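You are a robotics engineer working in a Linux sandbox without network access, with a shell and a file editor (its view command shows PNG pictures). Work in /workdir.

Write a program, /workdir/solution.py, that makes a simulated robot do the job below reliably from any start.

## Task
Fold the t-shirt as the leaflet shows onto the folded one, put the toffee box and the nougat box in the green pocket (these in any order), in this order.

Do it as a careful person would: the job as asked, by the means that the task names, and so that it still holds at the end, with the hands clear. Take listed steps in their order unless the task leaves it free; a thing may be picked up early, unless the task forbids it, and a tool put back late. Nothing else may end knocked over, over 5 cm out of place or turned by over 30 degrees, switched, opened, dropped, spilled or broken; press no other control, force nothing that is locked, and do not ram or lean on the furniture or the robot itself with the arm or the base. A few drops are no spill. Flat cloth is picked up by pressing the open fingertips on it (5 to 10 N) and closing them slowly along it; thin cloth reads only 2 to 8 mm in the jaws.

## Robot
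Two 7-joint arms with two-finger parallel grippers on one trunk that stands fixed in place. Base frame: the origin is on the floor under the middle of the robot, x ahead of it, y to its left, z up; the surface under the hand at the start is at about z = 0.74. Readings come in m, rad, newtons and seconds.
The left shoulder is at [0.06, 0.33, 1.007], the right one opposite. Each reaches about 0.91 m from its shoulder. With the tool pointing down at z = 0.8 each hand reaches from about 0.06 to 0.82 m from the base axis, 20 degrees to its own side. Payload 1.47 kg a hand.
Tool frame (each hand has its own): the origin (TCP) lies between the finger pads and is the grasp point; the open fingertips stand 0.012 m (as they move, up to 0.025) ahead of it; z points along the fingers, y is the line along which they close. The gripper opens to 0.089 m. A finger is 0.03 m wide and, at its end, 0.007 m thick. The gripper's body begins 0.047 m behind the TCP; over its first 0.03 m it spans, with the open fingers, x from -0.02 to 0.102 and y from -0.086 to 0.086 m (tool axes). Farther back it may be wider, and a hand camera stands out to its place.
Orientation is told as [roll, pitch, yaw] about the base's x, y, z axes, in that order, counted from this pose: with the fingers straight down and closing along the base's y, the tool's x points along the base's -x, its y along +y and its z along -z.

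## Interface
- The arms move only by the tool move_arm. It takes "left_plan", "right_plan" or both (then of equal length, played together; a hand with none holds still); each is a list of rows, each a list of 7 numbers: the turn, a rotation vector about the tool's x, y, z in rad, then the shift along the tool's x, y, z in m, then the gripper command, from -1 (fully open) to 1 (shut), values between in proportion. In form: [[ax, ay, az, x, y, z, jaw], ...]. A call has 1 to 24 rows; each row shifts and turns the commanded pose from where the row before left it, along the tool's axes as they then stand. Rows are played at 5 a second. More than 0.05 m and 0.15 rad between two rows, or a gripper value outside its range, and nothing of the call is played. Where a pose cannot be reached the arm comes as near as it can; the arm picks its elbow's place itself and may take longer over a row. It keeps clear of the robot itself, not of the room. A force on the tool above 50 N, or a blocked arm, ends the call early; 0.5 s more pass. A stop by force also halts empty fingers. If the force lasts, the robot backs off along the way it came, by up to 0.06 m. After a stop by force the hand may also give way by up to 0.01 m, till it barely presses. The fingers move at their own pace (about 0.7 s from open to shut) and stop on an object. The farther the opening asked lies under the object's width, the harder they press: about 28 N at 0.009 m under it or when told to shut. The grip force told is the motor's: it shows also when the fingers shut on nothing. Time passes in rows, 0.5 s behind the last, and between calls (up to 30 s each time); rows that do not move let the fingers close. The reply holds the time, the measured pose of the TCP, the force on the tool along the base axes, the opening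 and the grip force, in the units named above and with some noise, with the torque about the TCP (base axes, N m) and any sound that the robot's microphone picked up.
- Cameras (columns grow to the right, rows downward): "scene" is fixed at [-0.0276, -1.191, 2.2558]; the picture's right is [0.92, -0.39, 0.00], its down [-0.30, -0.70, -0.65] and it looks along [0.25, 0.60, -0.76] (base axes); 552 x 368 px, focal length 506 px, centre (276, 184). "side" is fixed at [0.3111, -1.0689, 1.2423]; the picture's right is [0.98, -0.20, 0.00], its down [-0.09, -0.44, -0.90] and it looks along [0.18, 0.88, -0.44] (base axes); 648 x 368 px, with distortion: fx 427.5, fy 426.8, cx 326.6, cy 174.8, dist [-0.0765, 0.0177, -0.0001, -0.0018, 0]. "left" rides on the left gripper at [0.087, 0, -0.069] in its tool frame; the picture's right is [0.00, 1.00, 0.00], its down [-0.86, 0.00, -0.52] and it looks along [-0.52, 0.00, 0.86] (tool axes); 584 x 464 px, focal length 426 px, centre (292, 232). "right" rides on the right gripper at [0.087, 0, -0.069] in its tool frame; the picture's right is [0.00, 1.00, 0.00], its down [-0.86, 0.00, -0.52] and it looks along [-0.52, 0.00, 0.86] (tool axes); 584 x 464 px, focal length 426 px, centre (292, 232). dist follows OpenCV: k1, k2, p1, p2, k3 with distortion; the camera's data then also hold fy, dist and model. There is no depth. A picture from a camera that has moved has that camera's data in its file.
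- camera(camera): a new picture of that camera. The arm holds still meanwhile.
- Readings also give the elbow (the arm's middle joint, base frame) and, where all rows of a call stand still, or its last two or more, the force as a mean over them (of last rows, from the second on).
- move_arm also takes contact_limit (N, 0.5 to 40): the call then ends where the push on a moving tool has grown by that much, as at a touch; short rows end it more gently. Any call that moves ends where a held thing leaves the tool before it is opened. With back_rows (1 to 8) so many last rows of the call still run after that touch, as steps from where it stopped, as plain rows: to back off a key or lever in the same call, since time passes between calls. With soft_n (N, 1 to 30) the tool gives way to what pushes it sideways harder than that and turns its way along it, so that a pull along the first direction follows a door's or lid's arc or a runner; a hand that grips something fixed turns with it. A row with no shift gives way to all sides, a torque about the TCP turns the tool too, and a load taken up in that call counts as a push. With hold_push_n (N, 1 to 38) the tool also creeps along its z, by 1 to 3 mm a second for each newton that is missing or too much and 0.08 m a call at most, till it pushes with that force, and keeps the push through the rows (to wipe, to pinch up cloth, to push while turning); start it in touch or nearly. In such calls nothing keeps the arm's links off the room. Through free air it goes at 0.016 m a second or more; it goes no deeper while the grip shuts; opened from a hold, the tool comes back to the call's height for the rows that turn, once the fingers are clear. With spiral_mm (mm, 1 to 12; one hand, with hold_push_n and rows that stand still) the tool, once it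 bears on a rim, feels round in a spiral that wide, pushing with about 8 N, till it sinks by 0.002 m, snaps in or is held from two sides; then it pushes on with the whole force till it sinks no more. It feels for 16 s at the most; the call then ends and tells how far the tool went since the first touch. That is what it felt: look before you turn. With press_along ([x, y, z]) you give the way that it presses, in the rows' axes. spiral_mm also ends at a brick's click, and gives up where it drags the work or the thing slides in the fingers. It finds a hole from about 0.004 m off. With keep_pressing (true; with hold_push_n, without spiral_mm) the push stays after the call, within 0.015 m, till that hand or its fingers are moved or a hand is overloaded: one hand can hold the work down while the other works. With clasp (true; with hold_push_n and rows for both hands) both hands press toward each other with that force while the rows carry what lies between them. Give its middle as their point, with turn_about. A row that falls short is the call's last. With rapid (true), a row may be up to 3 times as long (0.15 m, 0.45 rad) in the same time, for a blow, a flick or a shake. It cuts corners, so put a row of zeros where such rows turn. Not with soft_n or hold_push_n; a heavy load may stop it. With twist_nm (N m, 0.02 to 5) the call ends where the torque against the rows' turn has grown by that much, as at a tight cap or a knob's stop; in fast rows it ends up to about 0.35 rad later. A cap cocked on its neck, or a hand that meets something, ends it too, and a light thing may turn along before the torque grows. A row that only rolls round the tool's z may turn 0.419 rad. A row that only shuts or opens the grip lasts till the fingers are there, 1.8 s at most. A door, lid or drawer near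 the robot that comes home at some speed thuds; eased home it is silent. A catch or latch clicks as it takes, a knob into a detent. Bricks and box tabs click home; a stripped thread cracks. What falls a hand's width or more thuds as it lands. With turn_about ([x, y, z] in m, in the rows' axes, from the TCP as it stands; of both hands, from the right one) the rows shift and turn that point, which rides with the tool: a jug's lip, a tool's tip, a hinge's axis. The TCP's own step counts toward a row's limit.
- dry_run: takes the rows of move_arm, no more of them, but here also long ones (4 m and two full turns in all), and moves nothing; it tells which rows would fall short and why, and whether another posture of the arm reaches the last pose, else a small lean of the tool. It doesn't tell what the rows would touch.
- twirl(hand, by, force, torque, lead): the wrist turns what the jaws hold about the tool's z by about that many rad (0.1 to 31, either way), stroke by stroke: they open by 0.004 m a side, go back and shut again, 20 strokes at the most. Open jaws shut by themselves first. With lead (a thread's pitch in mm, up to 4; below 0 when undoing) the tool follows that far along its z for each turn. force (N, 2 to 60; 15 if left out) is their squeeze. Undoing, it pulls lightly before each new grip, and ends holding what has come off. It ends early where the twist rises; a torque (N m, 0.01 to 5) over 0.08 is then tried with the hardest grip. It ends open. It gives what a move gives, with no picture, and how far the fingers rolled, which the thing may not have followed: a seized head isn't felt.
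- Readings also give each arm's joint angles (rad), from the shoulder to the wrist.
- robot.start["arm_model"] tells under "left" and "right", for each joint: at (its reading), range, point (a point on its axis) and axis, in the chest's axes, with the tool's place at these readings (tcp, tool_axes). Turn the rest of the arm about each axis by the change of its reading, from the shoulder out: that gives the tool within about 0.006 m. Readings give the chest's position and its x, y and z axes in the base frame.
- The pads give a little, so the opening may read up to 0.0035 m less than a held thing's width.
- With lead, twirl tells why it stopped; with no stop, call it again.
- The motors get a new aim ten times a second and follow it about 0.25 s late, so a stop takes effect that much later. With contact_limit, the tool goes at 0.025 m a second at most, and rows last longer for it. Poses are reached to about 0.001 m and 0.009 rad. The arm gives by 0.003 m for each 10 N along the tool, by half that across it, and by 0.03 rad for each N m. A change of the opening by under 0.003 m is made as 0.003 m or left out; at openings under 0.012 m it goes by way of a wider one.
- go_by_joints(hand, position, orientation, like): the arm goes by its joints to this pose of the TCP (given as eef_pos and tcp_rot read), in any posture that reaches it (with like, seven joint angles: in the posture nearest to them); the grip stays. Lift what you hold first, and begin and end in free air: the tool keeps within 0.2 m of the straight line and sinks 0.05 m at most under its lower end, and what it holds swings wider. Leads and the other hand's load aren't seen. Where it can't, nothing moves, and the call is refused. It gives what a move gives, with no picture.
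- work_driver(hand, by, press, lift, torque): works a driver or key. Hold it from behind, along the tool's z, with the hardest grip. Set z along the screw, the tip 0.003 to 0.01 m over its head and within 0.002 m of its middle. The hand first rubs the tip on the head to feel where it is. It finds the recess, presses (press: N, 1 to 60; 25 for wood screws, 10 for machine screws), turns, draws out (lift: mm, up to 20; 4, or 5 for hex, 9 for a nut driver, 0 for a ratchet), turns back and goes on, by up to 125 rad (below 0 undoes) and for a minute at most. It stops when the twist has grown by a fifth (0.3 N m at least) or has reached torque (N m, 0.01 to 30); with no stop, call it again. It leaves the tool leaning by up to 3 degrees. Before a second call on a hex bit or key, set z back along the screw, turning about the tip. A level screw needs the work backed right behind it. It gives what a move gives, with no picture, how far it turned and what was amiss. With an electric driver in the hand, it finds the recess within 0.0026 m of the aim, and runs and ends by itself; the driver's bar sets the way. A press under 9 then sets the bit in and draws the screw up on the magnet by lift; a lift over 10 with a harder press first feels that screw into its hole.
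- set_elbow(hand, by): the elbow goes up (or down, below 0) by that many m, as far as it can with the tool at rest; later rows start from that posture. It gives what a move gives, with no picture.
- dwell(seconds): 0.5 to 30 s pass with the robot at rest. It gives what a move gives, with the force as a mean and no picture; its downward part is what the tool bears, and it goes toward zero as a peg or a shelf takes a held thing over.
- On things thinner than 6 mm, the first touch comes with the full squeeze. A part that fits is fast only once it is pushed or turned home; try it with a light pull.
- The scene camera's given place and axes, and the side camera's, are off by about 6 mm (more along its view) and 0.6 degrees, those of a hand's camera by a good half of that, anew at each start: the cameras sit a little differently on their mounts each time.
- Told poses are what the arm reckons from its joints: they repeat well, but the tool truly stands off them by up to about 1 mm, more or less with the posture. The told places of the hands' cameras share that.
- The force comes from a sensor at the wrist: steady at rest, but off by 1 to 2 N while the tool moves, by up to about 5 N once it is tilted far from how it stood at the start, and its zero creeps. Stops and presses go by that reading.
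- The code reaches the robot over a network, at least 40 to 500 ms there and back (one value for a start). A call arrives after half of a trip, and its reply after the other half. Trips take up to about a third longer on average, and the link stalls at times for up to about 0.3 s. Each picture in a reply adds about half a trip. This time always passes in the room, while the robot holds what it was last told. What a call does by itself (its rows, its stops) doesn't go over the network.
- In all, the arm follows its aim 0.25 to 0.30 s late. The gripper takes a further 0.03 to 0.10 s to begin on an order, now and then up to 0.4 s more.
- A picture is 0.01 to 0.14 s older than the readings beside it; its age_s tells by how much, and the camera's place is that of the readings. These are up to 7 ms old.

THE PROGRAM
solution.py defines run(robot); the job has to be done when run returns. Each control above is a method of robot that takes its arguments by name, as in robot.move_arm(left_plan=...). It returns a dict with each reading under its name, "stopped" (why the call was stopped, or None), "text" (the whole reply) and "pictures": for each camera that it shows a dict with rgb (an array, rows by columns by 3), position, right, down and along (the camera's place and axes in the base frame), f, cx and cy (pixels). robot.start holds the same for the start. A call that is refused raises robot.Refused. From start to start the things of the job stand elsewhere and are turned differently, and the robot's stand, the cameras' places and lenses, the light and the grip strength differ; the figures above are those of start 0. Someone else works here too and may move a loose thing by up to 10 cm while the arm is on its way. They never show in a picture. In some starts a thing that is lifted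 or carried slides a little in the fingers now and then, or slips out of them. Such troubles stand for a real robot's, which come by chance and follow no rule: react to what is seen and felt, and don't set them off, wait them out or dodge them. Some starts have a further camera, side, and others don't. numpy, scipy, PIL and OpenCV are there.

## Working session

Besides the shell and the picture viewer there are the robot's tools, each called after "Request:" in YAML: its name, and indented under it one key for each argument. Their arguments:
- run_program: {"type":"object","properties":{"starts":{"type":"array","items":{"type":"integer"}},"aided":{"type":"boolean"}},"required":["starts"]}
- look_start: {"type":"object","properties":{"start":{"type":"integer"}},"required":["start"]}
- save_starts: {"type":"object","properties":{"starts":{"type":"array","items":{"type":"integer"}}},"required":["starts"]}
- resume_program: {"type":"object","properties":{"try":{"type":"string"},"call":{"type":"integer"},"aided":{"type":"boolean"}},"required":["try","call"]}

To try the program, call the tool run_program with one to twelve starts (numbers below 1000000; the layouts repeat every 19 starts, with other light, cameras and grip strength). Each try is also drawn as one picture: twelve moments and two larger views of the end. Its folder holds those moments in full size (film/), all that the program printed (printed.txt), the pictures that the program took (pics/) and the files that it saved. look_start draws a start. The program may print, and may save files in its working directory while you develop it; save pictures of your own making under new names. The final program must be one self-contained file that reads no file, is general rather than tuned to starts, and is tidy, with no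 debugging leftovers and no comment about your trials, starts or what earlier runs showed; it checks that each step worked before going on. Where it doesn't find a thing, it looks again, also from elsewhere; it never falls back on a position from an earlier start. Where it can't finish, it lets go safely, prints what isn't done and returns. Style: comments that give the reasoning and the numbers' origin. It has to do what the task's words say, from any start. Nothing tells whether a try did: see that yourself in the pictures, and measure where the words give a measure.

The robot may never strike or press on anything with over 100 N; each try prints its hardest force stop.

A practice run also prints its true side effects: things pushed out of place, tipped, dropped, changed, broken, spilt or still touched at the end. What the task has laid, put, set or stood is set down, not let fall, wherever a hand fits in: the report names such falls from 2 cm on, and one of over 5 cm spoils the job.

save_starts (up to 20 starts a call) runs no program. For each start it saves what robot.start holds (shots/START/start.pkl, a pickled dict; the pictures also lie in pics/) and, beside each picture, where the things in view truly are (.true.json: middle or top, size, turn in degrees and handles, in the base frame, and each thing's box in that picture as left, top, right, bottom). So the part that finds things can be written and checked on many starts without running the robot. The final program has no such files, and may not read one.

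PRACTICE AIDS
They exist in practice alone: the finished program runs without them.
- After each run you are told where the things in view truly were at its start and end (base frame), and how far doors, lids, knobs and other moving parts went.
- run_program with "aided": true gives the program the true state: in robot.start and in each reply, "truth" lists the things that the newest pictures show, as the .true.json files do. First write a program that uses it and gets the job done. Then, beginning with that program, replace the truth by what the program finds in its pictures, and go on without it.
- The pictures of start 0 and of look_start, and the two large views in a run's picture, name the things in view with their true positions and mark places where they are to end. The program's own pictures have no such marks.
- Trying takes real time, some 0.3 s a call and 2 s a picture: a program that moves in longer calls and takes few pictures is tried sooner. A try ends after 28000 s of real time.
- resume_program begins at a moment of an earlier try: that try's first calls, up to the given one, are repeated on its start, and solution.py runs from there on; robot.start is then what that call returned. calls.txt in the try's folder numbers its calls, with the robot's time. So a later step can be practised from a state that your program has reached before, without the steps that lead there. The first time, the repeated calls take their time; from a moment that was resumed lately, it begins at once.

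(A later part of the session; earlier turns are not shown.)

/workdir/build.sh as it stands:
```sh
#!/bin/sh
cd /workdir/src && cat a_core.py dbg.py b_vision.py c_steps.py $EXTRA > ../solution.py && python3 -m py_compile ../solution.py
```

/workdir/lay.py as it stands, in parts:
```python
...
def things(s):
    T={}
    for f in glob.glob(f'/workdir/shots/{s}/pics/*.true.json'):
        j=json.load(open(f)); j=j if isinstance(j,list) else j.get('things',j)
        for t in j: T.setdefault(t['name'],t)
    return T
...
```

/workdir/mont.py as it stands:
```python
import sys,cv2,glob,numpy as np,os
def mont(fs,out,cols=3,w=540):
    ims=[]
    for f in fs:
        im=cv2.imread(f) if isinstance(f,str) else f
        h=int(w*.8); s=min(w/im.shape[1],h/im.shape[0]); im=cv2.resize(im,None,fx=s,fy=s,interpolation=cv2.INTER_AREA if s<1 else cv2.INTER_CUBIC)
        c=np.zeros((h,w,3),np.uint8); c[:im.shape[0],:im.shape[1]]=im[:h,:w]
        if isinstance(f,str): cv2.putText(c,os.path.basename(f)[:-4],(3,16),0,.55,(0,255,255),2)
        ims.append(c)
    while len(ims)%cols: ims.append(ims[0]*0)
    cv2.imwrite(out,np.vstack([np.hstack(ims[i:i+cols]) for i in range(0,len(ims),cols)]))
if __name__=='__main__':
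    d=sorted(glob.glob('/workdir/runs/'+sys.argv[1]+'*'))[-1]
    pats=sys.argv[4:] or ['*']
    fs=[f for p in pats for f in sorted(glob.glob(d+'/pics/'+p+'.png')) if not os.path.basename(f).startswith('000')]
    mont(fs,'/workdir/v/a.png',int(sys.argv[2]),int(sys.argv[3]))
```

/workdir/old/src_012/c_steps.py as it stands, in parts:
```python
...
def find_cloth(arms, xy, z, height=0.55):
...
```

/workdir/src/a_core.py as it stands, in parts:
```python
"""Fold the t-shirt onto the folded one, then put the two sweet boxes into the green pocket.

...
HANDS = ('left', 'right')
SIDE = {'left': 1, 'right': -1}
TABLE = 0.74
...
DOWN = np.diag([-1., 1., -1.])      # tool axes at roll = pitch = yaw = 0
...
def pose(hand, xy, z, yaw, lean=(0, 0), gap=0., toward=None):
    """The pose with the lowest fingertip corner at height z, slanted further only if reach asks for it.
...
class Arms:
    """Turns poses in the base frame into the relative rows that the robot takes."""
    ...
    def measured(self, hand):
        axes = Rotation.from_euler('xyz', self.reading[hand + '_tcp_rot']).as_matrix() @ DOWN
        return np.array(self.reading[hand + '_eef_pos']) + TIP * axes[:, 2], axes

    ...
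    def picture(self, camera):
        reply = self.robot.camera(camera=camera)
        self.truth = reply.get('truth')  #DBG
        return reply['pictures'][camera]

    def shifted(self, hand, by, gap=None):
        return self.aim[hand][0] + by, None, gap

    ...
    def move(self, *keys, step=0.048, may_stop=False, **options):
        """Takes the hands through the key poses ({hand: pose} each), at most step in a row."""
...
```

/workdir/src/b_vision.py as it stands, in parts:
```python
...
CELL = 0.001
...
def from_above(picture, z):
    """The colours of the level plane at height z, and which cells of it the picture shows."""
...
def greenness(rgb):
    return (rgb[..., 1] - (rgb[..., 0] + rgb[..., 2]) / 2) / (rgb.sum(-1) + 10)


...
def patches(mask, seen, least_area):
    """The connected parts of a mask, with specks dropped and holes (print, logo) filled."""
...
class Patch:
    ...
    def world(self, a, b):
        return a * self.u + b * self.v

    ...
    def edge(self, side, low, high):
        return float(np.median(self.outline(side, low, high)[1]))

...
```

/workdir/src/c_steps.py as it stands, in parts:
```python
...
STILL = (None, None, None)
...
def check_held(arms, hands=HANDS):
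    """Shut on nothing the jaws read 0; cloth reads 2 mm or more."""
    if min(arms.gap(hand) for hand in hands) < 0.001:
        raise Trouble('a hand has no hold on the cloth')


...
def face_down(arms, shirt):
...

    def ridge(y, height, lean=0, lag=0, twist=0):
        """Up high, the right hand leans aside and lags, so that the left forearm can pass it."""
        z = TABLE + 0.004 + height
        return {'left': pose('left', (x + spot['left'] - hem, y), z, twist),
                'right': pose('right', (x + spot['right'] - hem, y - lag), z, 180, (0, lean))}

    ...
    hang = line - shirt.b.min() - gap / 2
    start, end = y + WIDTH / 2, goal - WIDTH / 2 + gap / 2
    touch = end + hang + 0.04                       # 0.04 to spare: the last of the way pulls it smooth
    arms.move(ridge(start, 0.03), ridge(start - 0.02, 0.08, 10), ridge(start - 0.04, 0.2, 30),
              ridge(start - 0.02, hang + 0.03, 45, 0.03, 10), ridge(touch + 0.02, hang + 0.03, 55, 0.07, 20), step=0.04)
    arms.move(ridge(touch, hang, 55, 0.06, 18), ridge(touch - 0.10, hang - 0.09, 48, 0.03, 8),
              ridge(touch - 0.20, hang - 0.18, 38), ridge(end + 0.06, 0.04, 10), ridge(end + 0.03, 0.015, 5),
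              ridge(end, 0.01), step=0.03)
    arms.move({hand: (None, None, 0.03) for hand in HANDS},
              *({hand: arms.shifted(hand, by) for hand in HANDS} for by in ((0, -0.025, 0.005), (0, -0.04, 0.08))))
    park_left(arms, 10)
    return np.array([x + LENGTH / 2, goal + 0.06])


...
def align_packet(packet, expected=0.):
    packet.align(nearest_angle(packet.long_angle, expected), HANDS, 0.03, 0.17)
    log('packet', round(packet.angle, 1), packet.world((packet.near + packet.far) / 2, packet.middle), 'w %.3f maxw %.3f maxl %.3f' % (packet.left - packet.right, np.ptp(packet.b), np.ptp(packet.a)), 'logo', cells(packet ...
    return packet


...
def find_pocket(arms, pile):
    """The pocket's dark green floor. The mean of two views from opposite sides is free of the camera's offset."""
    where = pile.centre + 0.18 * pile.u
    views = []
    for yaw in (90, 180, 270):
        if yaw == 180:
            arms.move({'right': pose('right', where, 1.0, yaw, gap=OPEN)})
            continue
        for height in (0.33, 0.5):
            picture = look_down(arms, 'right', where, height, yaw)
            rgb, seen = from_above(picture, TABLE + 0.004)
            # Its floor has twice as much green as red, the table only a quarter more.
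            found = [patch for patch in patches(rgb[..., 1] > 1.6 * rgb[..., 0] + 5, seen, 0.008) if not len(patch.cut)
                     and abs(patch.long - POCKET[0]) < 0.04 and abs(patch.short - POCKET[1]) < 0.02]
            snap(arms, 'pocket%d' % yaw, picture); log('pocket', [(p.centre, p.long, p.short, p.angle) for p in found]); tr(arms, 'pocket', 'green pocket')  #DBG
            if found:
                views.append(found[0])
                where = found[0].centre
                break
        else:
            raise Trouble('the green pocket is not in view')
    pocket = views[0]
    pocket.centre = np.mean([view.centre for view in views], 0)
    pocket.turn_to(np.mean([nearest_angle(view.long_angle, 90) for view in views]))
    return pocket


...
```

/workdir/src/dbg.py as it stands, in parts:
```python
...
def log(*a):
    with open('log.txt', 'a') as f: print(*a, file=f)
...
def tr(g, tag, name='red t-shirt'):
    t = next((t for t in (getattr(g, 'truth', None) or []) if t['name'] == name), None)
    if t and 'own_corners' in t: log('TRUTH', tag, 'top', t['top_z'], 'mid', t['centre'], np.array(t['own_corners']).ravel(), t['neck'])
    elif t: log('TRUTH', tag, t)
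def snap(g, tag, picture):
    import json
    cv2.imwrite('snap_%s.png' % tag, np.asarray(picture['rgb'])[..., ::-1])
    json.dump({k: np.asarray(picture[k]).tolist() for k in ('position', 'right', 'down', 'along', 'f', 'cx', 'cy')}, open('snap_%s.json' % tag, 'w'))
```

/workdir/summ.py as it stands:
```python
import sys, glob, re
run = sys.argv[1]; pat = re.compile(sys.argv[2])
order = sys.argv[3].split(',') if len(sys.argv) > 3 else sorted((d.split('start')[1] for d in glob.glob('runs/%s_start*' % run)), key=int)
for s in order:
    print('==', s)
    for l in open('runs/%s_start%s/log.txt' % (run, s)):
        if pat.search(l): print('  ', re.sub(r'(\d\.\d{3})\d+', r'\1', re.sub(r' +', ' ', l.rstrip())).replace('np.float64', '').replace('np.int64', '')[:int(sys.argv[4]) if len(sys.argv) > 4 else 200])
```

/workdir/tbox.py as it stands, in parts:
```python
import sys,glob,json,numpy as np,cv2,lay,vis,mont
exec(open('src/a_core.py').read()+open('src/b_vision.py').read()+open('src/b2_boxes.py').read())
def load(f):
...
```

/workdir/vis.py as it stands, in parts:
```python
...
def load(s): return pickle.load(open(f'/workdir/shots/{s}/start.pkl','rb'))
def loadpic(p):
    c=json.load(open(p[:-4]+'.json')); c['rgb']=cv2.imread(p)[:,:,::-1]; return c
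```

View /workdir/v/a.png

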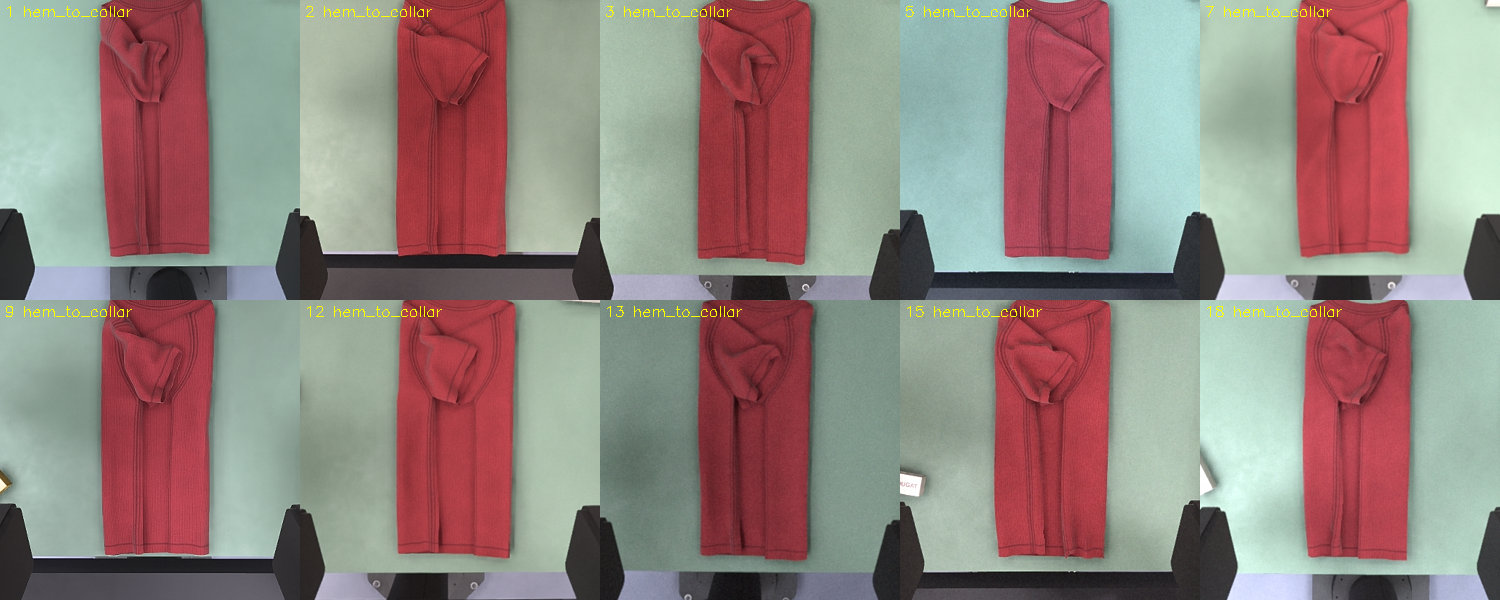

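```bash
cd /workdir && ls runs/014_start9/pics | grep png | tr '\n' ' '; ls runs/014_start9/film; grep -n "camera" runs/014_start9/calls.txt | cut -c1-60 | tail -14; python3 summ.py 014 '^TRUTH (packet|lifted|carried)' 5,9,12 ; sed -n 80,87p runs/014_start7/log.txt | cut -c1-220
```

```text
000_left.png 000_right.png 000_scene.png 000_side.png 006_right.png 009_right.png 011_right.png 024_right.png 027_right.png 039_right.png 043_right.png 057_right.png 066_right.png 069_right.png 071_right.png 082_right.png 083_left.png 085_right.png 092_right.png 094_side.png 096_right.png 098_right.png 00_0s.png
01_10s.png
02_25s.png
03_46s.png
04_61s.png
05_73s.png
06_88s.png
07_102s.png
08_114s.png
09_138s.png
10_154s.png
11_167s.png
20:20 46.0 s camera
29:29 67.9 s camera
32:32 77.4 s camera
42:42 103.6 s camera
49:49 119.1 s camera
51:51 122.6 s camera
53:53 127.7 s camera
61:61 145.4 s camera
62:62 145.5 s camera
64:64 149.8 s camera
70:70 162.3 s camera
71:71 162.5 s camera
73:73 165.5 s camera
75:75 167.0 s camera
== 5
   TRUTH packet top 0.776 mid [0.527, -0.12, 0.752] [ 0.637 -0.138 0.748 0.645 -0.092 0.744 0.537 -0.189 0.752 0.551 -0.051 0.746] [0.635, -0.123, 0.742]
   TRUTH packet top 0.774 mid [0.488, -0.118, 0.751] [ 0.376 -0.105 0.745 0.372 -0.152 0.745 0.474 -0.049 0.752 0.466 -0.188 0.746] [0.379, -0.118, 0.742]
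   TRUTH lifted top 1.009 mid [0.498, -0.119, 0.904] [ 0.489 -0.06 0.795 0.486 -0.17 0.803 0.495 -0.057 0.886 0.507 -0.186 0.864] [0.512, -0.136, 0.784]
   TRUTH carried top 1.016 mid [0.468, -0.505, 0.913] [ 0.451 -0.452 0.805 0.462 -0.557 0.809 0.461 -0.445 0.896 0.484 -0.559 0.862] [0.491, -0.513, 0.792]
== 9
   TRUTH packet top 0.774 mid [0.52, -0.001, 0.752] [ 0.644 -0.027 0.746 0.639 0.029 0.742 0.539 -0.03 0.749 0.535 0.06 0.745] [0.62, 0.003, 0.742]
   TRUTH packet top 0.777 mid [0.495, 0.003, 0.752] [ 0.376 0.044 0.744 0.377 -0.012 0.743 0.48 0.035 0.749 0.472 -0.054 0.745] [0.396, 0.013, 0.742]
   TRUTH lifted top 1.012 mid [0.514, 0.003, 0.907] [ 0.519 0.104 0.794 0.493 -0.046 0.798 0.518 0.032 0.875 0.528 -0.051 0.865] [0.535, -0.008, 0.795]
   TRUTH carried top 1.018 mid [0.5, -0.409, 0.913] [ 0.504 -0.319 0.797 0.483 -0.456 0.803 0.489 -0.381 0.88 0.52 -0.454 0.869] [0.528, -0.419, 0.801]
== 12
   TRUTH packet top 0.777 mid [0.591, -0.097, 0.751] [ 0.708 -0.14 0.745 0.708 -0.065 0.746 0.615 -0.124 0.749 0.614 -0.049 0.745] [0.694, -0.104, 0.742]
   TRUTH packet top 0.778 mid [0.491, -0.087, 0.751] [ 0.374 -0.044 0.743 0.379 -0.122 0.747 0.468 -0.063 0.749 0.469 -0.135 0.745] [0.389, -0.08, 0.742]
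   TRUTH lifted top 1.0 mid [0.502, -0.083, 0.895] [ 0.492 0.007 0.787 0.485 -0.143 0.793 0.508 -0.059 0.858 0.515 -0.128 0.857] [0.516, -0.08, 0.777]
   TRUTH carried top 1.011 mid [0.511, -0.517, 0.903] [ 0.486 -0.438 0.797 0.505 -0.579 0.799 0.51 -0.494 0.862 0.534 -0.55 0.857] [0.529, -0.506, 0.787]
onto_pile:601<fold_shirt:657 l t 145.1 [0.582 0.063 0.85 ] err [ 1.  1. -0.] F [1.2, -0.3, 1.1] gap 0.0397 0.0 clear 0.090 (6,5) q [-0.9  1.3  1.4  1.9 -0.8  0.8 -0.9] 
onto_pile:601<fold_shirt:657 r t 145.1 [ 0.577 -0.085  0.839] err [ 0. -2. -3.] F [-0.1, 0.0, 0.1] gap 0.04 0.1 clear 0.090 (6,5) q [-0.6  0.8  1.2  1.8 -0.8  1.1  2.5] 
still (np.int64(0), np.int64(0))
pinch:415<onto_pile:608 l t 147.3 [0.581 0.064 0.757] err [-0.  1. -1.] F [1.2, 0.3, 1.4] gap 0.0397 0.0 clear 0.096 (6,5) q [-0.9  1.4  1.3  1.9 -0.9  0.7 -1. ] 
pinch:416<onto_pile:608 l t 148.8 [0.581 0.063 0.753] err [-0.  0. -6.] F [0.9, 0.0, 1.5] gap 0.0397 0.0 clear 0.098 (6,5) q [-0.9  1.5  1.3  1.9 -0.9  0.7 -1. ] 
pinch:419<onto_pile:608 l t 152.4 [0.583 0.064 0.75 ] err [ 2.  1. -3.] F [2.4, 0.0, 6.0] gap 0.0 16.7 clear 0.101 (6,5) q [-0.9  1.5  1.3  1.9 -0.9  0.7 -1. ] 
MISHAP a hand has no hold on the cloth
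let_go:185<fold_shirt:671 l t 154.1 [0.583 0.064 0.75 ] err [2. 1. 2.] F [0.6, -0.2, 2.5] gap 0.0297 0.1 clear 0.100 (6,5) q [-0.9  1.5  1.3  1.9 -0.9  0.7 -1. ] 
```

```bash
cd /workdir && python3 -c "
import mont,glob
fs=[]
for s in (9,5):
    p=sorted(glob.glob('runs/014_start%d/pics/*.png'%s))
    i=[k for k,f in enumerate(p) if 'left' in f and '000' not in f][0]
    fs+=[p[i-1],p[i]]+[f for f in p if 'side' in f and '000' not in f][:1]
fs+=['runs/014_start9/snap_pocket90.png','runs/014_start9/film/10_154s.png','runs/014_start5/snap_stowed.png']
mont.mont(fs,'v/a.png',3,500)
"
```

```text
(no output)
```

View /workdir/v/a.png

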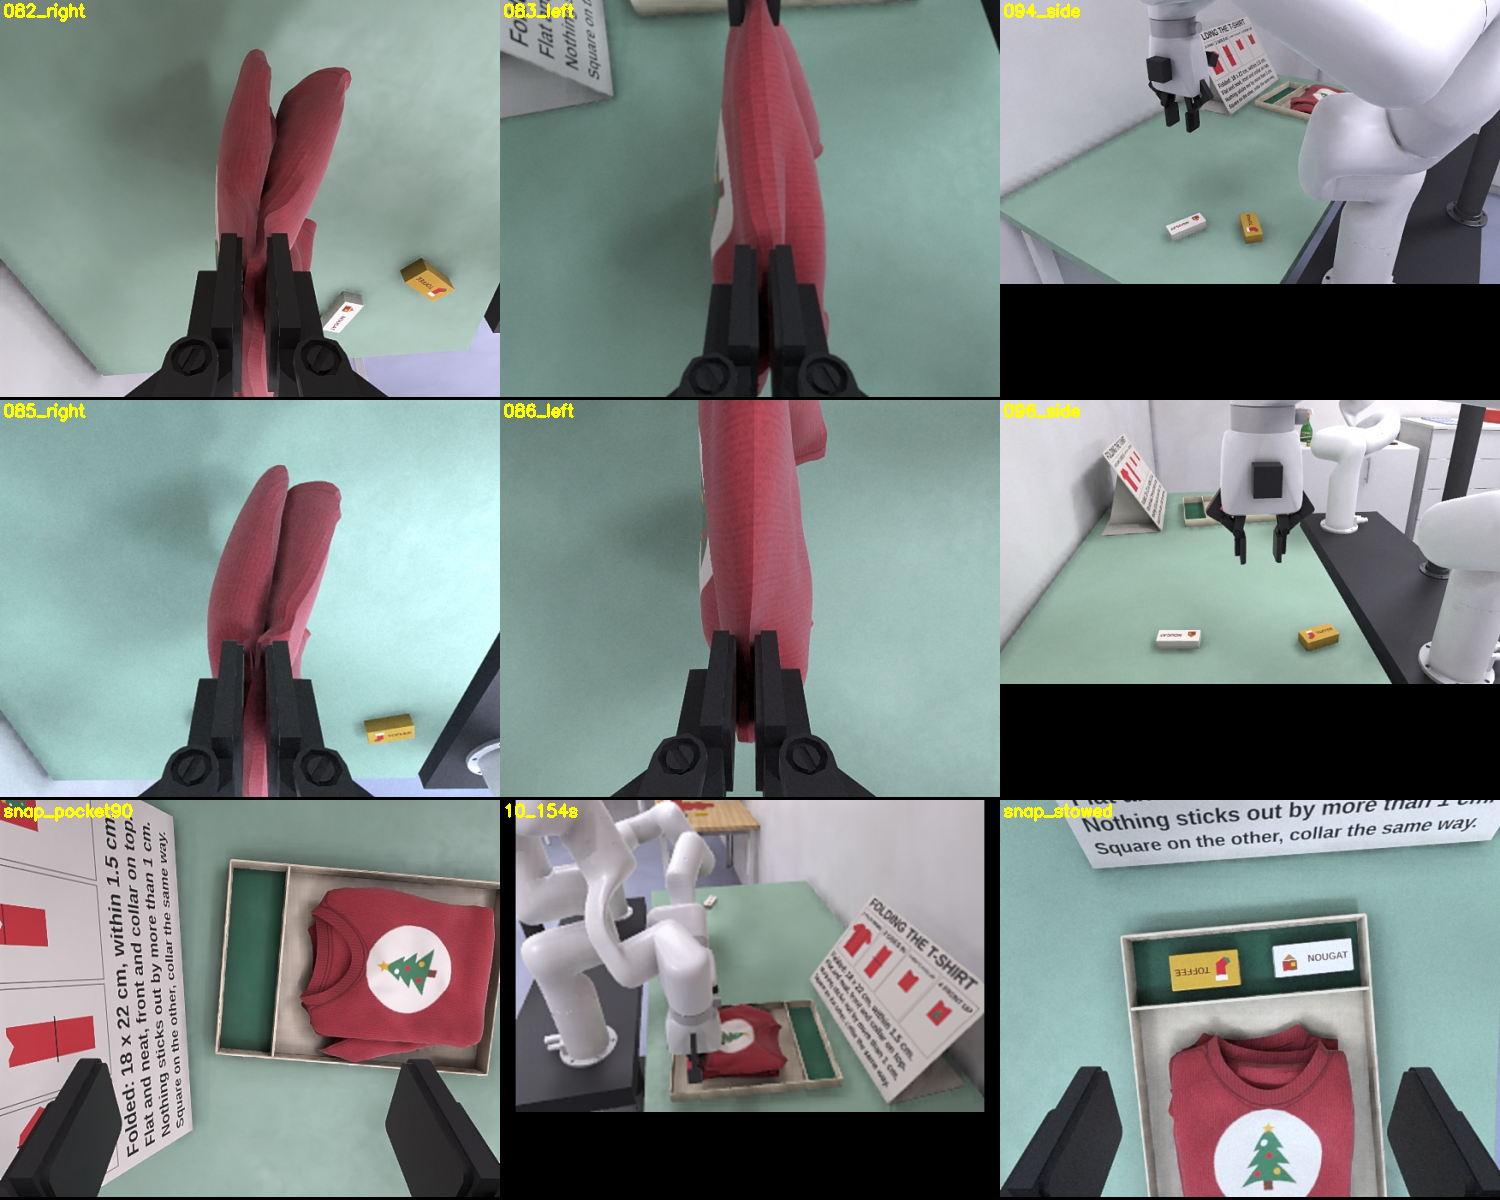

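```bash
cd /workdir && cat > tpocket.py <<'EOF'
import glob, vis, numpy as np, cv2, lay, sys
exec(open('src/a_core.py').read()); exec(open('src/b_vision.py').read())
for f in sorted(glob.glob('runs/014_start*/snap_pocket*.png')):
    s = int(f.split('start')[1].split('/')[0]); p = vis.loadpic(f)
    t = lay.things(s)
    t = t['green pocket'] if isinstance(t, dict) else [x for x in t if x['name'] == 'green pocket'][0]
    c = np.array(t.get('centre') or t.get('top'))[:2]
    rgb, seen = from_above(p, TABLE + .004)
    i, j = int((c[0] - .1) / CELL), int((c[1] + .8) / CELL)
    a = rgb[i - 15:i + 15, j - 60:j + 60].reshape(-1, 3); b = rgb[i - 15:i + 15, j + 160:j + 190].reshape(-1, 3)
    print(s, f[-7:-4], np.median(a, 0).round(), 'g %.3f-%.3f' % tuple(np.percentile(greenness(a), [5, 95])), np.median(b, 0).round(), 'g %.3f' % np.median(greenness(b)), [(round(q.long, 3), round(q.short, 3)) for q in patches(rgb[..., 1] > 1.6 * rgb[..., 0] + 5, seen, 0.002)])
EOF
python3 tpocket.py; grep -n "camera" runs/014_start5/calls.txt | head -12; python3 -c "
import vis
print([ [round(x,2) for x in r] for r in vis.load(0)['arm_model']['left']['range']])"
```

```text
1 t90 [ 64. 111.  91.] g 0.110-0.133 [164. 198. 184.] g 0.043 [(0.198, 0.06)]
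12 t90 [ 67. 107.  84.] g 0.102-0.126 [157. 173. 156.] g 0.035 []
13 t90 [46. 80. 65.] g 0.108-0.133 [119. 138. 127.] g 0.036 []
15 t90 [ 73. 116.  94.] g 0.098-0.118 [169. 187. 171.] g 0.032 []
18 t90 [ 65. 112.  92.] g 0.106-0.129 [166. 196. 182.] g 0.039 [(0.147, 0.056)]
2 t90 [ 67. 103.  81.] g 0.098-0.120 [153. 164. 145.] g 0.031 []
3 t90 [ 65. 107.  84.] g 0.107-0.131 [156. 176. 158.] g 0.039 []
5 270 [ 71. 128. 112.] g 0.102-0.124 [0. 0. 0.] g 0.000 [(0.215, 0.066)]
5 t90 [ 69. 125. 109.] g 0.103-0.127 [166. 208. 205.] g 0.038 [(0.224, 0.066)]
9 t90 [60. 99. 83.] g 0.099-0.116 [158. 182. 173.] g 0.031 []
5:5 8.3 s camera
7:7 10.9 s camera
9:9 13.6 s camera
19:19 45.7 s camera
21:21 48.9 s camera
30:30 72.9 s camera
33:33 81.8 s camera
43:43 105.7 s camera
50:50 121.2 s camera
52:52 124.3 s camera
54:54 125.8 s camera
56:56 130.7 s camera
[[-3.05, 3.05], [-2.02, 2.06], [-3.05, 3.05], [-0.05, 3.16], [-3.05, 3.05], [-1.66, 3.11], [-3.05, 3.05]]
```

```bash
cd /workdir && python3 summ.py 014 '^(survey|hover |pocket|set down|TRUTH pocket|MISHAP|set_down|take_box)' 5 210 | tail -48
```

```text
== 5
   pocket [(array([ 0.549, -0.505]), 0.224, 0.065, 95.505)]
   TRUTH pocket {'name': 'green pocket', 'top': [0.553, -0.501, 0.744], 'size': [0.24, 0.068], 'yaw': -85.0}
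   pocket [(array([ 0.555, -0.512]), 0.215, 0.066, 95.290)]
   TRUTH pocket {'name': 'green pocket', 'top': [0.553, -0.501, 0.744], 'size': [0.24, 0.068], 'yaw': -85.0}
   survey (0.46, 0.3) [(array([0.559, 0.212]), 0.083, 0.034), (array([0.292, 0.233]), 0.077, 0.039)]
   take_box:737<stow_boxes:821 l t 188.8 [0.561 0.212 0.819] err [ 2. -0. 2.] F [0.3, -0.1, 0.7] gap 0.088 0.1 clear 0.318 (0,1) q [-0.7 0.5 1. 2. -0.6 0.9 0.5]
   hover left [0.559 0.212] 175.426 0 0 [(array([0.553, 0.211]), 0.083, 0.033, 175)]
   take_box:753<stow_boxes:821 l t 190.3 [0.553 0.212 0.777] err [-0. 1. 0.] F [0.1, 0.0, 0.6] gap 0.065 0.1 clear 0.318 (0,1) q [-0.6 0.6 0.9 2.1 -0.6 0.8 0.6]
   take_box:755<stow_boxes:821 l t 192.1 [0.553 0.211 0.747] err [-0. -0. 0.] F [0.2, 0.0, 0.9] gap 0.065 0.1 clear 0.318 (0,1) q [-0.6 0.6 0.9 2.1 -0.7 0.8 0.6]
   take_box:758<stow_boxes:821 l t 193.5 [0.553 0.211 0.747] err [-0. -0. 0.] F [-0.2, -0.2, 1.0] gap 0.032 28.4 clear 0.318 (0,1) q [-0.6 0.6 0.9 2.1 -0.7 0.8 0.6]
   take_box:761<stow_boxes:821 l t 194.6 [0.552 0.212 0.795] err [-0. 1. -0.] F [-0.1, -0.1, -0.1] gap 0.032 28.3 clear 0.318 (0,1) q [-0.7 0.5 1. 2.1 -0.6 0.8 0.6]
   set_down:777<stow_boxes:825 l t 199.4 [0.481 0.02 0.747] err [ 1. -0. 3.] F [0.3, 0.0, 0.8] gap 0.032 27.8 clear 0.259 (3,2) q [-0.2 0.7 0.9 2. -0.7 0.8 1. ] stopped in row 7 (left hand): the force on the tool 
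   set down left short by 0.000 stopped in row 7 (left hand): the force on the tool changed by as much as was asked; the commanded pose now lies on the row's line, as far along as the tool got
   set_down:780<stow_boxes:825 l t 200.4 [0.481 0.02 0.747] err [0. 0. 0.] F [-0.2, -0.2, 0.6] gap 0.040 0.0 clear 0.259 (3,2) q [-0.2 0.7 0.9 2. -0.7 0.8 1. ]
   set_down:781<stow_boxes:825 l t 201.6 [0.482 0.021 0.787] err [ 1. 1. -0.] F [0.3, 0.0, 0.4] gap 0.040 0.0 clear 0.244 (4,3) q [-0.2 0.6 0.9 2. -0.7 0.9 1. ]
   set_down:782<stow_boxes:825 l t 202.6 [0.481 0.02 0.867] err [0. 0. 0.] F [-0.1, 0.4, 0.5] gap 0.040 0.0 clear 0.220 (4,3) q [-0.3 0.5 1.1 1.9 -0.5 1. 0.9]
   survey [0.48 0.02] [(array([0.479, 0.019]), 0.08, 0.033)]
   take_box:737<stow_boxes:821 r t 211.9 [0.479 0.018 0.816] err [ 0. -1. -1.] F [0.3, 0.0, 0.2] gap 0.088 0.0 clear 0.248 (6,3) q [-1.4 -1.6 1.3 1.8 1.5 1.8 0. ]
   hover right [0.479 0.019] 175.236 0 0 [(array([0.476, 0.018]), 0.082, 0.033, 175)]
   take_box:753<stow_boxes:821 r t 213.4 [0.477 0.018 0.776] err [ 0. -1. -1.] F [0.5, 0.0, 0.2] gap 0.066 0.0 clear 0.248 (0,3) q [-1.4 -1.7 1.4 1.8 1.6 1.8 0. ]
   take_box:755<stow_boxes:821 r t 215.2 [0.476 0.017 0.746] err [-0. -1. -1.] F [0.2, 0.2, 0.2] gap 0.066 0.0 clear 0.249 (0,3) q [-1.4 -1.7 1.5 1.8 1.7 1.7 0. ]
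   take_box:758<stow_boxes:821 r t 216.5 [0.476 0.017 0.746] err [-0. -1. -1.] F [0.4, 0.3, 0.5] gap 0.032 28.0 clear 0.249 (0,3) q [-1.4 -1.7 1.5 1.8 1.7 1.7 0. ]
   take_box:761<stow_boxes:821 r t 217.5 [0.476 0.017 0.794] err [-0. -1. -1.] F [0.3, 0.2, -0.2] gap 0.032 27.8 clear 0.248 (0,3) q [-1.4 -1.6 1.4 1.8 1.6 1.8 0. ]
   set_down:777<stow_boxes:830 r t 225.0 [ 0.558 -0.564 0.75 ] err [ 1. -1. 2.] F [0.0, 0.1, 0.5] gap 0.032 28.0 clear 0.438 (0,1) q [-2.5 -1.6 1.5 1.8 1.6 1.6 0.3] stopped in row 6 (right hand): the force on the 
   set down right short by -0.001 stopped in row 6 (right hand): the force on the tool changed by as much as was asked; the commanded pose now lies on the row's line, as far along as the tool got
   set_down:780<stow_boxes:830 r t 225.9 [ 0.558 -0.564 0.75 ] err [ 0. -0. 0.] F [0.3, 0.1, 0.3] gap 0.040 0.1 clear 0.438 (0,1) q [-2.5 -1.6 1.5 1.8 1.6 1.6 0.3]
   set_down:781<stow_boxes:830 r t 227.1 [ 0.558 -0.564 0.79 ] err [-0. 0. 0.] F [0.3, 0.1, 0.3] gap 0.040 0.1 clear 0.440 (0,1) q [-2.5 -1.5 1.5 1.8 1.5 1.7 0.3]
   set_down:782<stow_boxes:830 r t 228.1 [ 0.558 -0.564 0.87 ] err [-0. 0. -0.] F [0.5, 0.0, 0.0] gap 0.040 0.1 clear 0.450 (0,1) q [-2.6 -1.4 1.3 1.7 1.4 1.8 0.3]
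   survey (0.46, 0.3) [(array([0.29 , 0.233]), 0.078, 0.039)]
   take_box:737<stow_boxes:821 r t 241.5 [0.292 0.235 0.817] err [ 2. 2. -0.] F [0.0, 0.3, 0.4] gap 0.088 0.0 clear 0.092 (6,5) q [ 0.7 0.7 0.6 1.6 -0.4 1. 1.2]
   hover right [0.29 0.233] 195.945 0 0 [(array([0.284, 0.228]), 0.082, 0.039, 16)]
   take_box:753<stow_boxes:821 r t 243.0 [0.284 0.228 0.777] err [ 0. -0. 0.] F [0.1, 0.2, 0.4] gap 0.066 0.0 clear 0.105 (6,4) q [ 0.7 0.7 0.6 1.6 -0.5 0.9 1.2]
   take_box:755<stow_boxes:821 r t 244.8 [0.284 0.228 0.746] err [ 0. -0. -1.] F [0.0, 0.1, 0.5] gap 0.066 0.1 clear 0.111 (6,4) q [ 0.8 0.8 0.5 1.6 -0.5 0.9 1.2]
   take_box:758<stow_boxes:821 r t 246.3 [0.284 0.228 0.747] err [ 0. -0. -0.] F [0.1, 0.1, 0.8] gap 0.036 28.1 clear 0.111 (6,4) q [ 0.8 0.8 0.5 1.6 -0.5 0.9 1.2]
   take_box:761<stow_boxes:821 r t 247.4 [0.284 0.228 0.795] err [ 0. -1. 0.] F [0.3, 0.3, 0.2] gap 0.036 27.7 clear 0.102 (6,4) q [ 0.7 0.7 0.6 1.6 -0.5 1. 1.2]
   set_down:777<stow_boxes:830 r t 256.5 [ 0.545 -0.455 0.751] err [0. 0. 3.] F [0.1, 0.1, 1.2] gap 0.036 28.1 clear 0.550 (0,0) q [-0.3 0.4 0. 2.1 -0. 0.6 1.2] stopped in row 6 (right hand): the force on the tool
   set down right short by -0.000 stopped in row 6 (right hand): the force on the tool changed by as much as was asked; the commanded pose now lies on the row's line, as far along as the tool got
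   set_down:780<stow_boxes:830 r t 257.5 [ 0.545 -0.455 0.751] err [0. 0. 0.] F [0.4, 0.4, 0.6] gap 0.044 0.1 clear 0.550 (0,0) q [-0.3 0.4 0. 2.1 -0. 0.6 1.2]
   set_down:781<stow_boxes:830 r t 258.6 [ 0.545 -0.456 0.79 ] err [ 0. -1. -0.] F [0.1, 0.2, 0.3] gap 0.044 0.1 clear 0.550 (0,0) q [-0.3 0.3 0. 2.1 -0. 0.7 1.2]
   set_down:782<stow_boxes:830 r t 259.6 [ 0.544 -0.455 0.871] err [-1. -0. 0.] F [0.2, 0.2, 0.0] gap 0.044 0.0 clear 0.550 (0,0) q [-0.3 0.2 0. 2. -0. 0.9 1.2]
```

```bash
cd /workdir && mkdir -p old/src_014 && cp src/*.py old/src_014/ && python3 - <<'EOF'
import re
p='src/c_steps.py'; s=open(p).read()
s=s.replace("""    def ridge(y, height, lean=0, lag=0, twist=0):""","""    def ridge(y, height, lean=0, lag=0, twist=0, opening=0.):""")
s=s.replace("""(x + spot['left'] - hem, y), z, twist),""","""(x + spot['left'] - hem, y), z, twist, gap=opening),""")
s=s.replace("""y - lag), z, 180, (0, lean))}""","""y - lag), z, 180, (0, lean), opening)}""")
s=s.replace("""    arms.move({hand: (None, None, 0.03) for hand in HANDS},
              *({hand: arms.shifted(hand, by) for hand in HANDS} for by in ((0, -0.025, 0.005), (0, -0.04, 0.08))))
""","""    arms.move(*(ridge(end - on, height, opening=0.03) for on, height in ((0, 0.01), (0.025, 0.015), (0.035, 0.08))))
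""")
s=s.replace("""            # Its floor has twice as much green as red, the table only a quarter more.
            found = [patch for patch in patches(rgb[..., 1] > 1.6 * rgb[..., 0] + 5, seen, 0.008) if not len(patch.cut)""","""            # Its floor has a greenness of 0.10 to 0.13, the table one of 0.03 to 0.045.
            found = [patch for patch in patches(greenness(rgb) > 0.075, seen, 0.008) if not len(patch.cut)""")
open(p,'w').write(s)
EOF
cat > src/x1.py <<'EOF'


def onto_pile(arms, packet, pile):
    gap, bite, d, scoop, final_lean = V['fin']
    length = packet.far - packet.near
    at = packet.near + d
    edges = {hand: packet.edge(hand, at - 0.015, at + 0.015) - packet.middle for hand in HANDS}

    def hands(frame, a, z, roll, lean, inset, opening=0.):
        key = {}
        for hand in HANDS:
            axes = Rotation.from_euler('xyz', [-SIDE[hand] * lean, roll, frame.angle], degrees=True).as_matrix() @ DOWN
            key[hand] = (np.array([*frame.world(a, frame.middle + edges[hand] - SIDE[hand] * inset), z]), axes, opening)
        return key

    def shot(tag):
        snap(arms, tag, arms.picture('side')); tr(arms, tag)

    low = TABLE + 0.004 + gap / 2 * np.sin(np.radians(scoop))
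    arms.move(*({hand: pose(hand, packet.world(at, packet.middle + SIDE[hand] * 0.2), 0.95, yaw, gap=gap)
                 for hand, yaw in zip(HANDS, yaws)} for yaws in ((100, 240), (50, 300), (0, 360))),
              hands(packet, at, low + 0.08, 0, scoop, bite - gap / 2, gap))
    arms.move(*(hands(packet, at, low + up, 0, scoop, bite - gap / 2, gap) for up in (0.035, 0.012, 0)))
    still = {hand: STILL for hand in HANDS}
    arms.move(still, still, still, hold_push_n=7)
    openings = [*np.linspace(gap, 0.014, int(np.ceil((gap - 0.014) / 0.005)) + 1)[1:], 0.]
    arms.move(*({hand: arms.shifted(hand, -SIDE[hand] * np.append(packet.v, 0) * (gap - max(opening, 0.01)) / 2, opening)
                 for hand in HANDS} for opening in openings), hold_push_n=7)
    check_held(arms)
    inset = np.mean([SIDE[h] * (packet.middle + edges[h] - arms.measured(h)[0][:2] @ packet.v) for h in HANDS])
    log('inset', inset)
    shot('pinched')
    hang = length - d
    arms.move(hands(packet, at + 0.005, TABLE + 0.035, 5, 35, inset), hands(packet, at + 0.025, TABLE + 0.085, 25, 60, inset),
              hands(packet, at + 0.06, TABLE + 0.14, 55, 80, inset), hands(packet, at + 0.11, TABLE + hang + 0.06, 90, 90, inset), step=0.03)
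    shot('lifted')
    check_held(arms)
    arms.move(hands(packet, at + 0.11, TABLE + hang + 0.06, 130, 120, inset), step=0.03)
    end = (pile.near + pile.far) / 2 + length / 2 - d
    touch = end - hang + 0.01
    top = TABLE + 0.025
    arms.move(hands(pile, touch, top + hang + 0.035, 135, 130, inset), step=0.03)
    shot('carried')
    arms.move(hands(pile, touch + 0.005, top + hang, 135, 130, inset), hands(pile, touch + 0.06, top + hang - 0.045, 145, final_lean, inset),
              hands(pile, end - 0.045, top + 0.06, 165, final_lean, inset), hands(pile, end - 0.015, top + 0.03, 176, final_lean, inset),
              hands(pile, end, top + 0.018, 180, final_lean, inset), step=0.025)
    shot('laid')
    arms.move(hands(pile, end, top + 0.018, 180, final_lean, inset, 0.03), hands(pile, end, top + 0.022, 180, final_lean, -0.025, 0.03), step=0.012)
    arms.move(hands(pile, end, top + 0.1, 180, final_lean, -0.04, 0.03))
    arms.move({'left': pose('left', (0.42, 0.33), 0.98, 180, gap=0.04), 'right': pose('right', pile.centre, 1.0, 180, gap=0.04)})


def run(robot):
    global V
    V = dict(fin=(0.04, 0.03, 0.05, 20, 135))
    arms = Arms(robot)
    try:
        pile = align_packet(find_cloth(arms, (0.42, -0.45), 0.5, 0.02))
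        packet = align_packet(find_cloth(arms, (0.48, -0.1), 0.46, 0.013)); snap(arms, 'turned', packet.picture); tr(arms, 'turned')
        onto_pile(arms, packet, pile)
        top = align_packet(find_cloth(arms, pile.centre, 0.48, 0.04)); tr(arms, 'final'); snap(arms, 'final', top.picture)
    except (Trouble, robot.Refused) as trouble:
        print(str(trouble)[:80]); log('TROUBLE', trouble)
EOF
EXTRA=x1.py ./build.sh
```

```text
(no output)
```

Request:
resume_program:
  try: "014_start5"
  call: 49
  aided: true

```text
start 5: the program ran to its end; ended at 154 s after 17 calls; force stops 0; side effects: tee is still touched; picture: runs/015_start5/film.png
truly, at the start (base frame, m): red t-shirt middle [0.451, -0.08, 0.742], its own corners (two of the hem, then the upper outer ends) [[0.22, 0.087, 0.742], [0.22, -0.246, 0.742], [0.566, -0.332, 0.743], [0.566, 0.173, 0.743]], the middle of its top edge [0.654, -0.08, 0.742], 100% lying open; toffee box middle [0.287, 0.231, 0.751], turned -164.0 degrees; green pocket top [0.553, -0.501, 0.744], turned -85.0 degrees; nougat box middle [0.554, 0.21, 0.75], turned -5.0 degrees; folded red t-shirt middle [0.374, -0.517, 0.754], turned -85.0 degrees; gift tray middle [0.412, -0.514, 0.754], turned -85.0 degrees
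truly, at the end (base frame, m): red t-shirt middle [0.262, -0.501, 0.908], its own corners (two of the hem, then the upper outer ends) [[0.326, -0.486, 0.996], [0.322, -0.533, 0.996], [0.253, -0.439, 0.925], [0.254, -0.565, 0.93]], the middle of its top edge [0.3, -0.496, 0.973], 12% lying open; green pocket top [0.553, -0.501, 0.744], turned -85.0 degrees; nougat box middle [0.554, 0.21, 0.75], turned -5.0 degrees; folded red t-shirt middle [0.374, -0.517, 0.754], turned -85.0 degrees; gift tray middle [0.412, -0.514, 0.754], turned -85.0 degrees
a hand fell short of its aim
```

```bash
cd /workdir; cat > lg.py <<'EOF'
import sys,re
for l in open(sys.argv[1]):
    l=re.sub(r'(\d\.\d{3})\d+', r'\1', re.sub(r' +', ' ', l.rstrip())).replace('np.float64','').replace('[ ','[').replace('. ',' ').replace('-0 ','0 ')
    l=re.sub(r'^(\w{0,5})\w*:(\d+)<\S+',r'\1:\2',l)
    if len(sys.argv)<3 or re.search(sys.argv[2],l): print(l[:190])
EOF
python3 lg.py runs/015_start5/log.txt; python3 -c "
import mont,glob,cv2
d='runs/015_start5/'
fs=[cv2.imread(d+'snap_%s.png'%t)[0:300,130:520] for t in ('pinched','lifted')]+sorted(glob.glob(d+'film/*'))[-4:]
mont.mont(fs,'v/a.png',3,500)"
```

```text
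look_:366 r t 123.4 [0.37 -0.45 1.113] err [0 0 1.] F [-0.2, 0.0, 0.0] gap 0.088 0.1 clear 0.550 (0,0) q [-2.2 1.4 2.6 2.3 -0.9 1.6 0.5]
look_:366 r t 125.0 [0.27 -0.557 1.113] err [0 1 1.] F [0.2, 0.2, 0.3] gap 0.088 0.1 clear 0.550 (0,0) q [-2.3 1.6 2.6 2.2 -0.9 1.9 0.2]
packet 5.6 [0.367 -0.522] w 0.174 maxw 0.179 maxl 0.216 logo [0.352 -0.522]
look_:366 r t 128.0 [0.43 -0.1 1.071] err [0 0 -1.] F [0.1, -0.2, 0.4] gap 0.088 0.0 clear 0.310 (6,6) q [-1.9 0.5 2.7 2.2 -0.6 1.1 1.1]
packet -0.4 [0.476 -0.122] w 0.175 maxw 0.180 maxl 0.219 logo None
TRUTH turned top 0.774 mid [0.488, -0.118, 0.751] [0.376 -0.105 0.745 0.372 -0.152 0.745 0.474 -0.049 0.752 0.466 -0.188 0.746] [0.379, -0.118, 0.742]
onto_:873 l t 133.5 [0.418 0.078 0.95 ] err [1 0 0.] F [0.1, -0.2, 0.7] gap 0.039 0.0 clear 0.253 (6,6) q [-0.9 0.9 1.9 2.1 -0.9 1.5 -1.6]
onto_:873 r t 133.5 [0.415 -0.322 0.951] err [0 0 1.] F [0.3, 0.3, 0.1] gap 0.04 0.1 clear 0.253 (6,6) q [-1.5 1.3 2.1 2.3 -1 1.7 -2 ]
onto_:873 l t 136.1 [0.419 -0.043 0.831] err [2 0 -0.] F [-0.3, 0.2, 0.4] gap 0.039 0.0 clear 0.065 (6,6) q [-0.6 1.2 1.5 2.2 -1.2 1 -1.7]
onto_:873 r t 136.1 [0.415 -0.201 0.832] err [-1 0 1.] F [0.1, 0.1, 0.2] gap 0.04 0.2 clear 0.065 (6,6) q [-1.5 1.5 1.7 2.5 -1.2 1.3 -2.1]
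onto_:876 l t 138.1 [0.418 -0.043 0.751] err [1 0 0.] F [-0.3, -0.1, 0.3] gap 0.039 0.0 clear 0.065 (6,6) q [-0.6 1.2 1.3 2.2 -1.4 0.9 -1.6]
onto_:876 r t 138.1 [0.415 -0.201 0.752] err [-1 0 1.] F [0.2, 0.0, 0.2] gap 0.04 0.1 clear 0.065 (6,6) q [-1.5 1.6 1.5 2.5 -1.5 1.2 -2.1]
onto_:878 l t 139.2 [0.418 -0.046 0.748] err [1 -3 -3.] F [-0.2, 3.3, 6.8] gap 0.04 1.5 clear 0.060 (6,6) q [-0.6 1.2 1.3 2.2 -1.4 0.9 -1.6]
onto_:878 r t 139.2 [0.415 -0.2 0.747] err [-1 1 -3.] F [-1.7, -4.0, 9.0] gap 0.040 1.4 clear 0.060 (6,6) q [-1.5 1.6 1.5 2.5 -1.5 1.2 -2.1]
onto_:880 l t 141.3 [0.417 -0.062 0.748] err [0 -2 2.] F [-1.6, 1.3, 8.3] gap 0.007 25.8 clear 0.029 (6,6) q [-0.5 1.2 1.3 2.1 -1.4 0.8 -1.6]
onto_:880 r t 141.3 [0.415 -0.184 0.747] err [0 -1 2.] F [0.2, -1.7, 6.8] gap 0.007 13.5 clear 0.029 (6,6) q [-1.4 1.6 1.5 2.5 -1.5 1.2 -2.1]
inset 0.028
TRUTH pinched top 0.776 mid [0.486, -0.119, 0.751] [0.376 -0.107 0.745 0.372 -0.152 0.745 0.471 -0.054 0.754 0.465 -0.187 0.745] [0.379, -0.119, 0.742]
onto_:887 l t 145.3 [0.528 -0.062 0.969] err [1 0 -0.] F [-0.7, 1.0, -0.7] gap 0.007 24.7 clear 0.120 (6,6) q [-0.9 1.7 1.5 2.2 -0.2 0.3 -1.5]
onto_:887 r t 145.3 [0.526 -0.182 0.969] err [0 1 -1.] F [-0.1, 0.4, -0.5] gap 0.006 9.6 clear 0.120 (6,6) q [-1.5 1.6 1.5 2.2 -0.1 0.9 -1.6]
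TRUTH lifted top 1.019 mid [0.521, -0.117, 0.898] [0.521 -0.111 1.01 0.499 -0.155 0.992 0.527 -0.056 0.912 0.521 -0.176 0.916] [0.497, -0.122, 1.004]
onto_:891 l t 147.3 [0.528 -0.062 0.969] err [1 -1 -0.] F [-0.3, -0.2, 0.1] gap 0.007 24.7 clear 0.113 (6,6) q [-0.8 1.1 1.6 2.4 0.3 -0.4 -0.8]
onto_:891 r t 147.3 [0.526 -0.182 0.968] err [0 1 -1.] F [-0.1, 0.4, -0.3] gap 0.006 9.7 clear 0.113 (6,6) q [-1.7 1.1 1.7 2.6 0.2 0.2 -0.9]
onto_:895 l t 150.9 [0.307 -0.405 0.969] err [45 66 0.] F [-0.6, -3.4, 0.1] gap 0.007 24.1 clear 0.016 (3,0) q [0.9 1.1 1.1 1.3 1 -1 -0.9]
onto_:895 r t 150.9 [0.302 -0.542 0.97 ] err [29 50 1.] F [0.0, 3.6, -0.3] gap 0.006 11.3 clear 0.016 (3,0) q [-2.6 1.2 1.7 2.2 -0.1 1.5 -1.1]
onto_:895 l t 154.1 [0.285 -0.438 0.971] err [23 33 2.] F [-0.5, -2.6, 0.1] gap 0.007 24.0 clear 0.024 (4,0) q [2 0.9 -0.8 1.5 0.8 -0.1 0.6]
onto_:895 r t 154.1 [0.286 -0.572 0.97 ] err [12 20 1.] F [0.0, 2.7, -0.3] gap 0.006 9.6 clear 0.024 (4,0) q [-2.6 1.2 1.6 2.1 -0.1 1.6 -1.1]
TROUBLE a hand fell short of its aim
```

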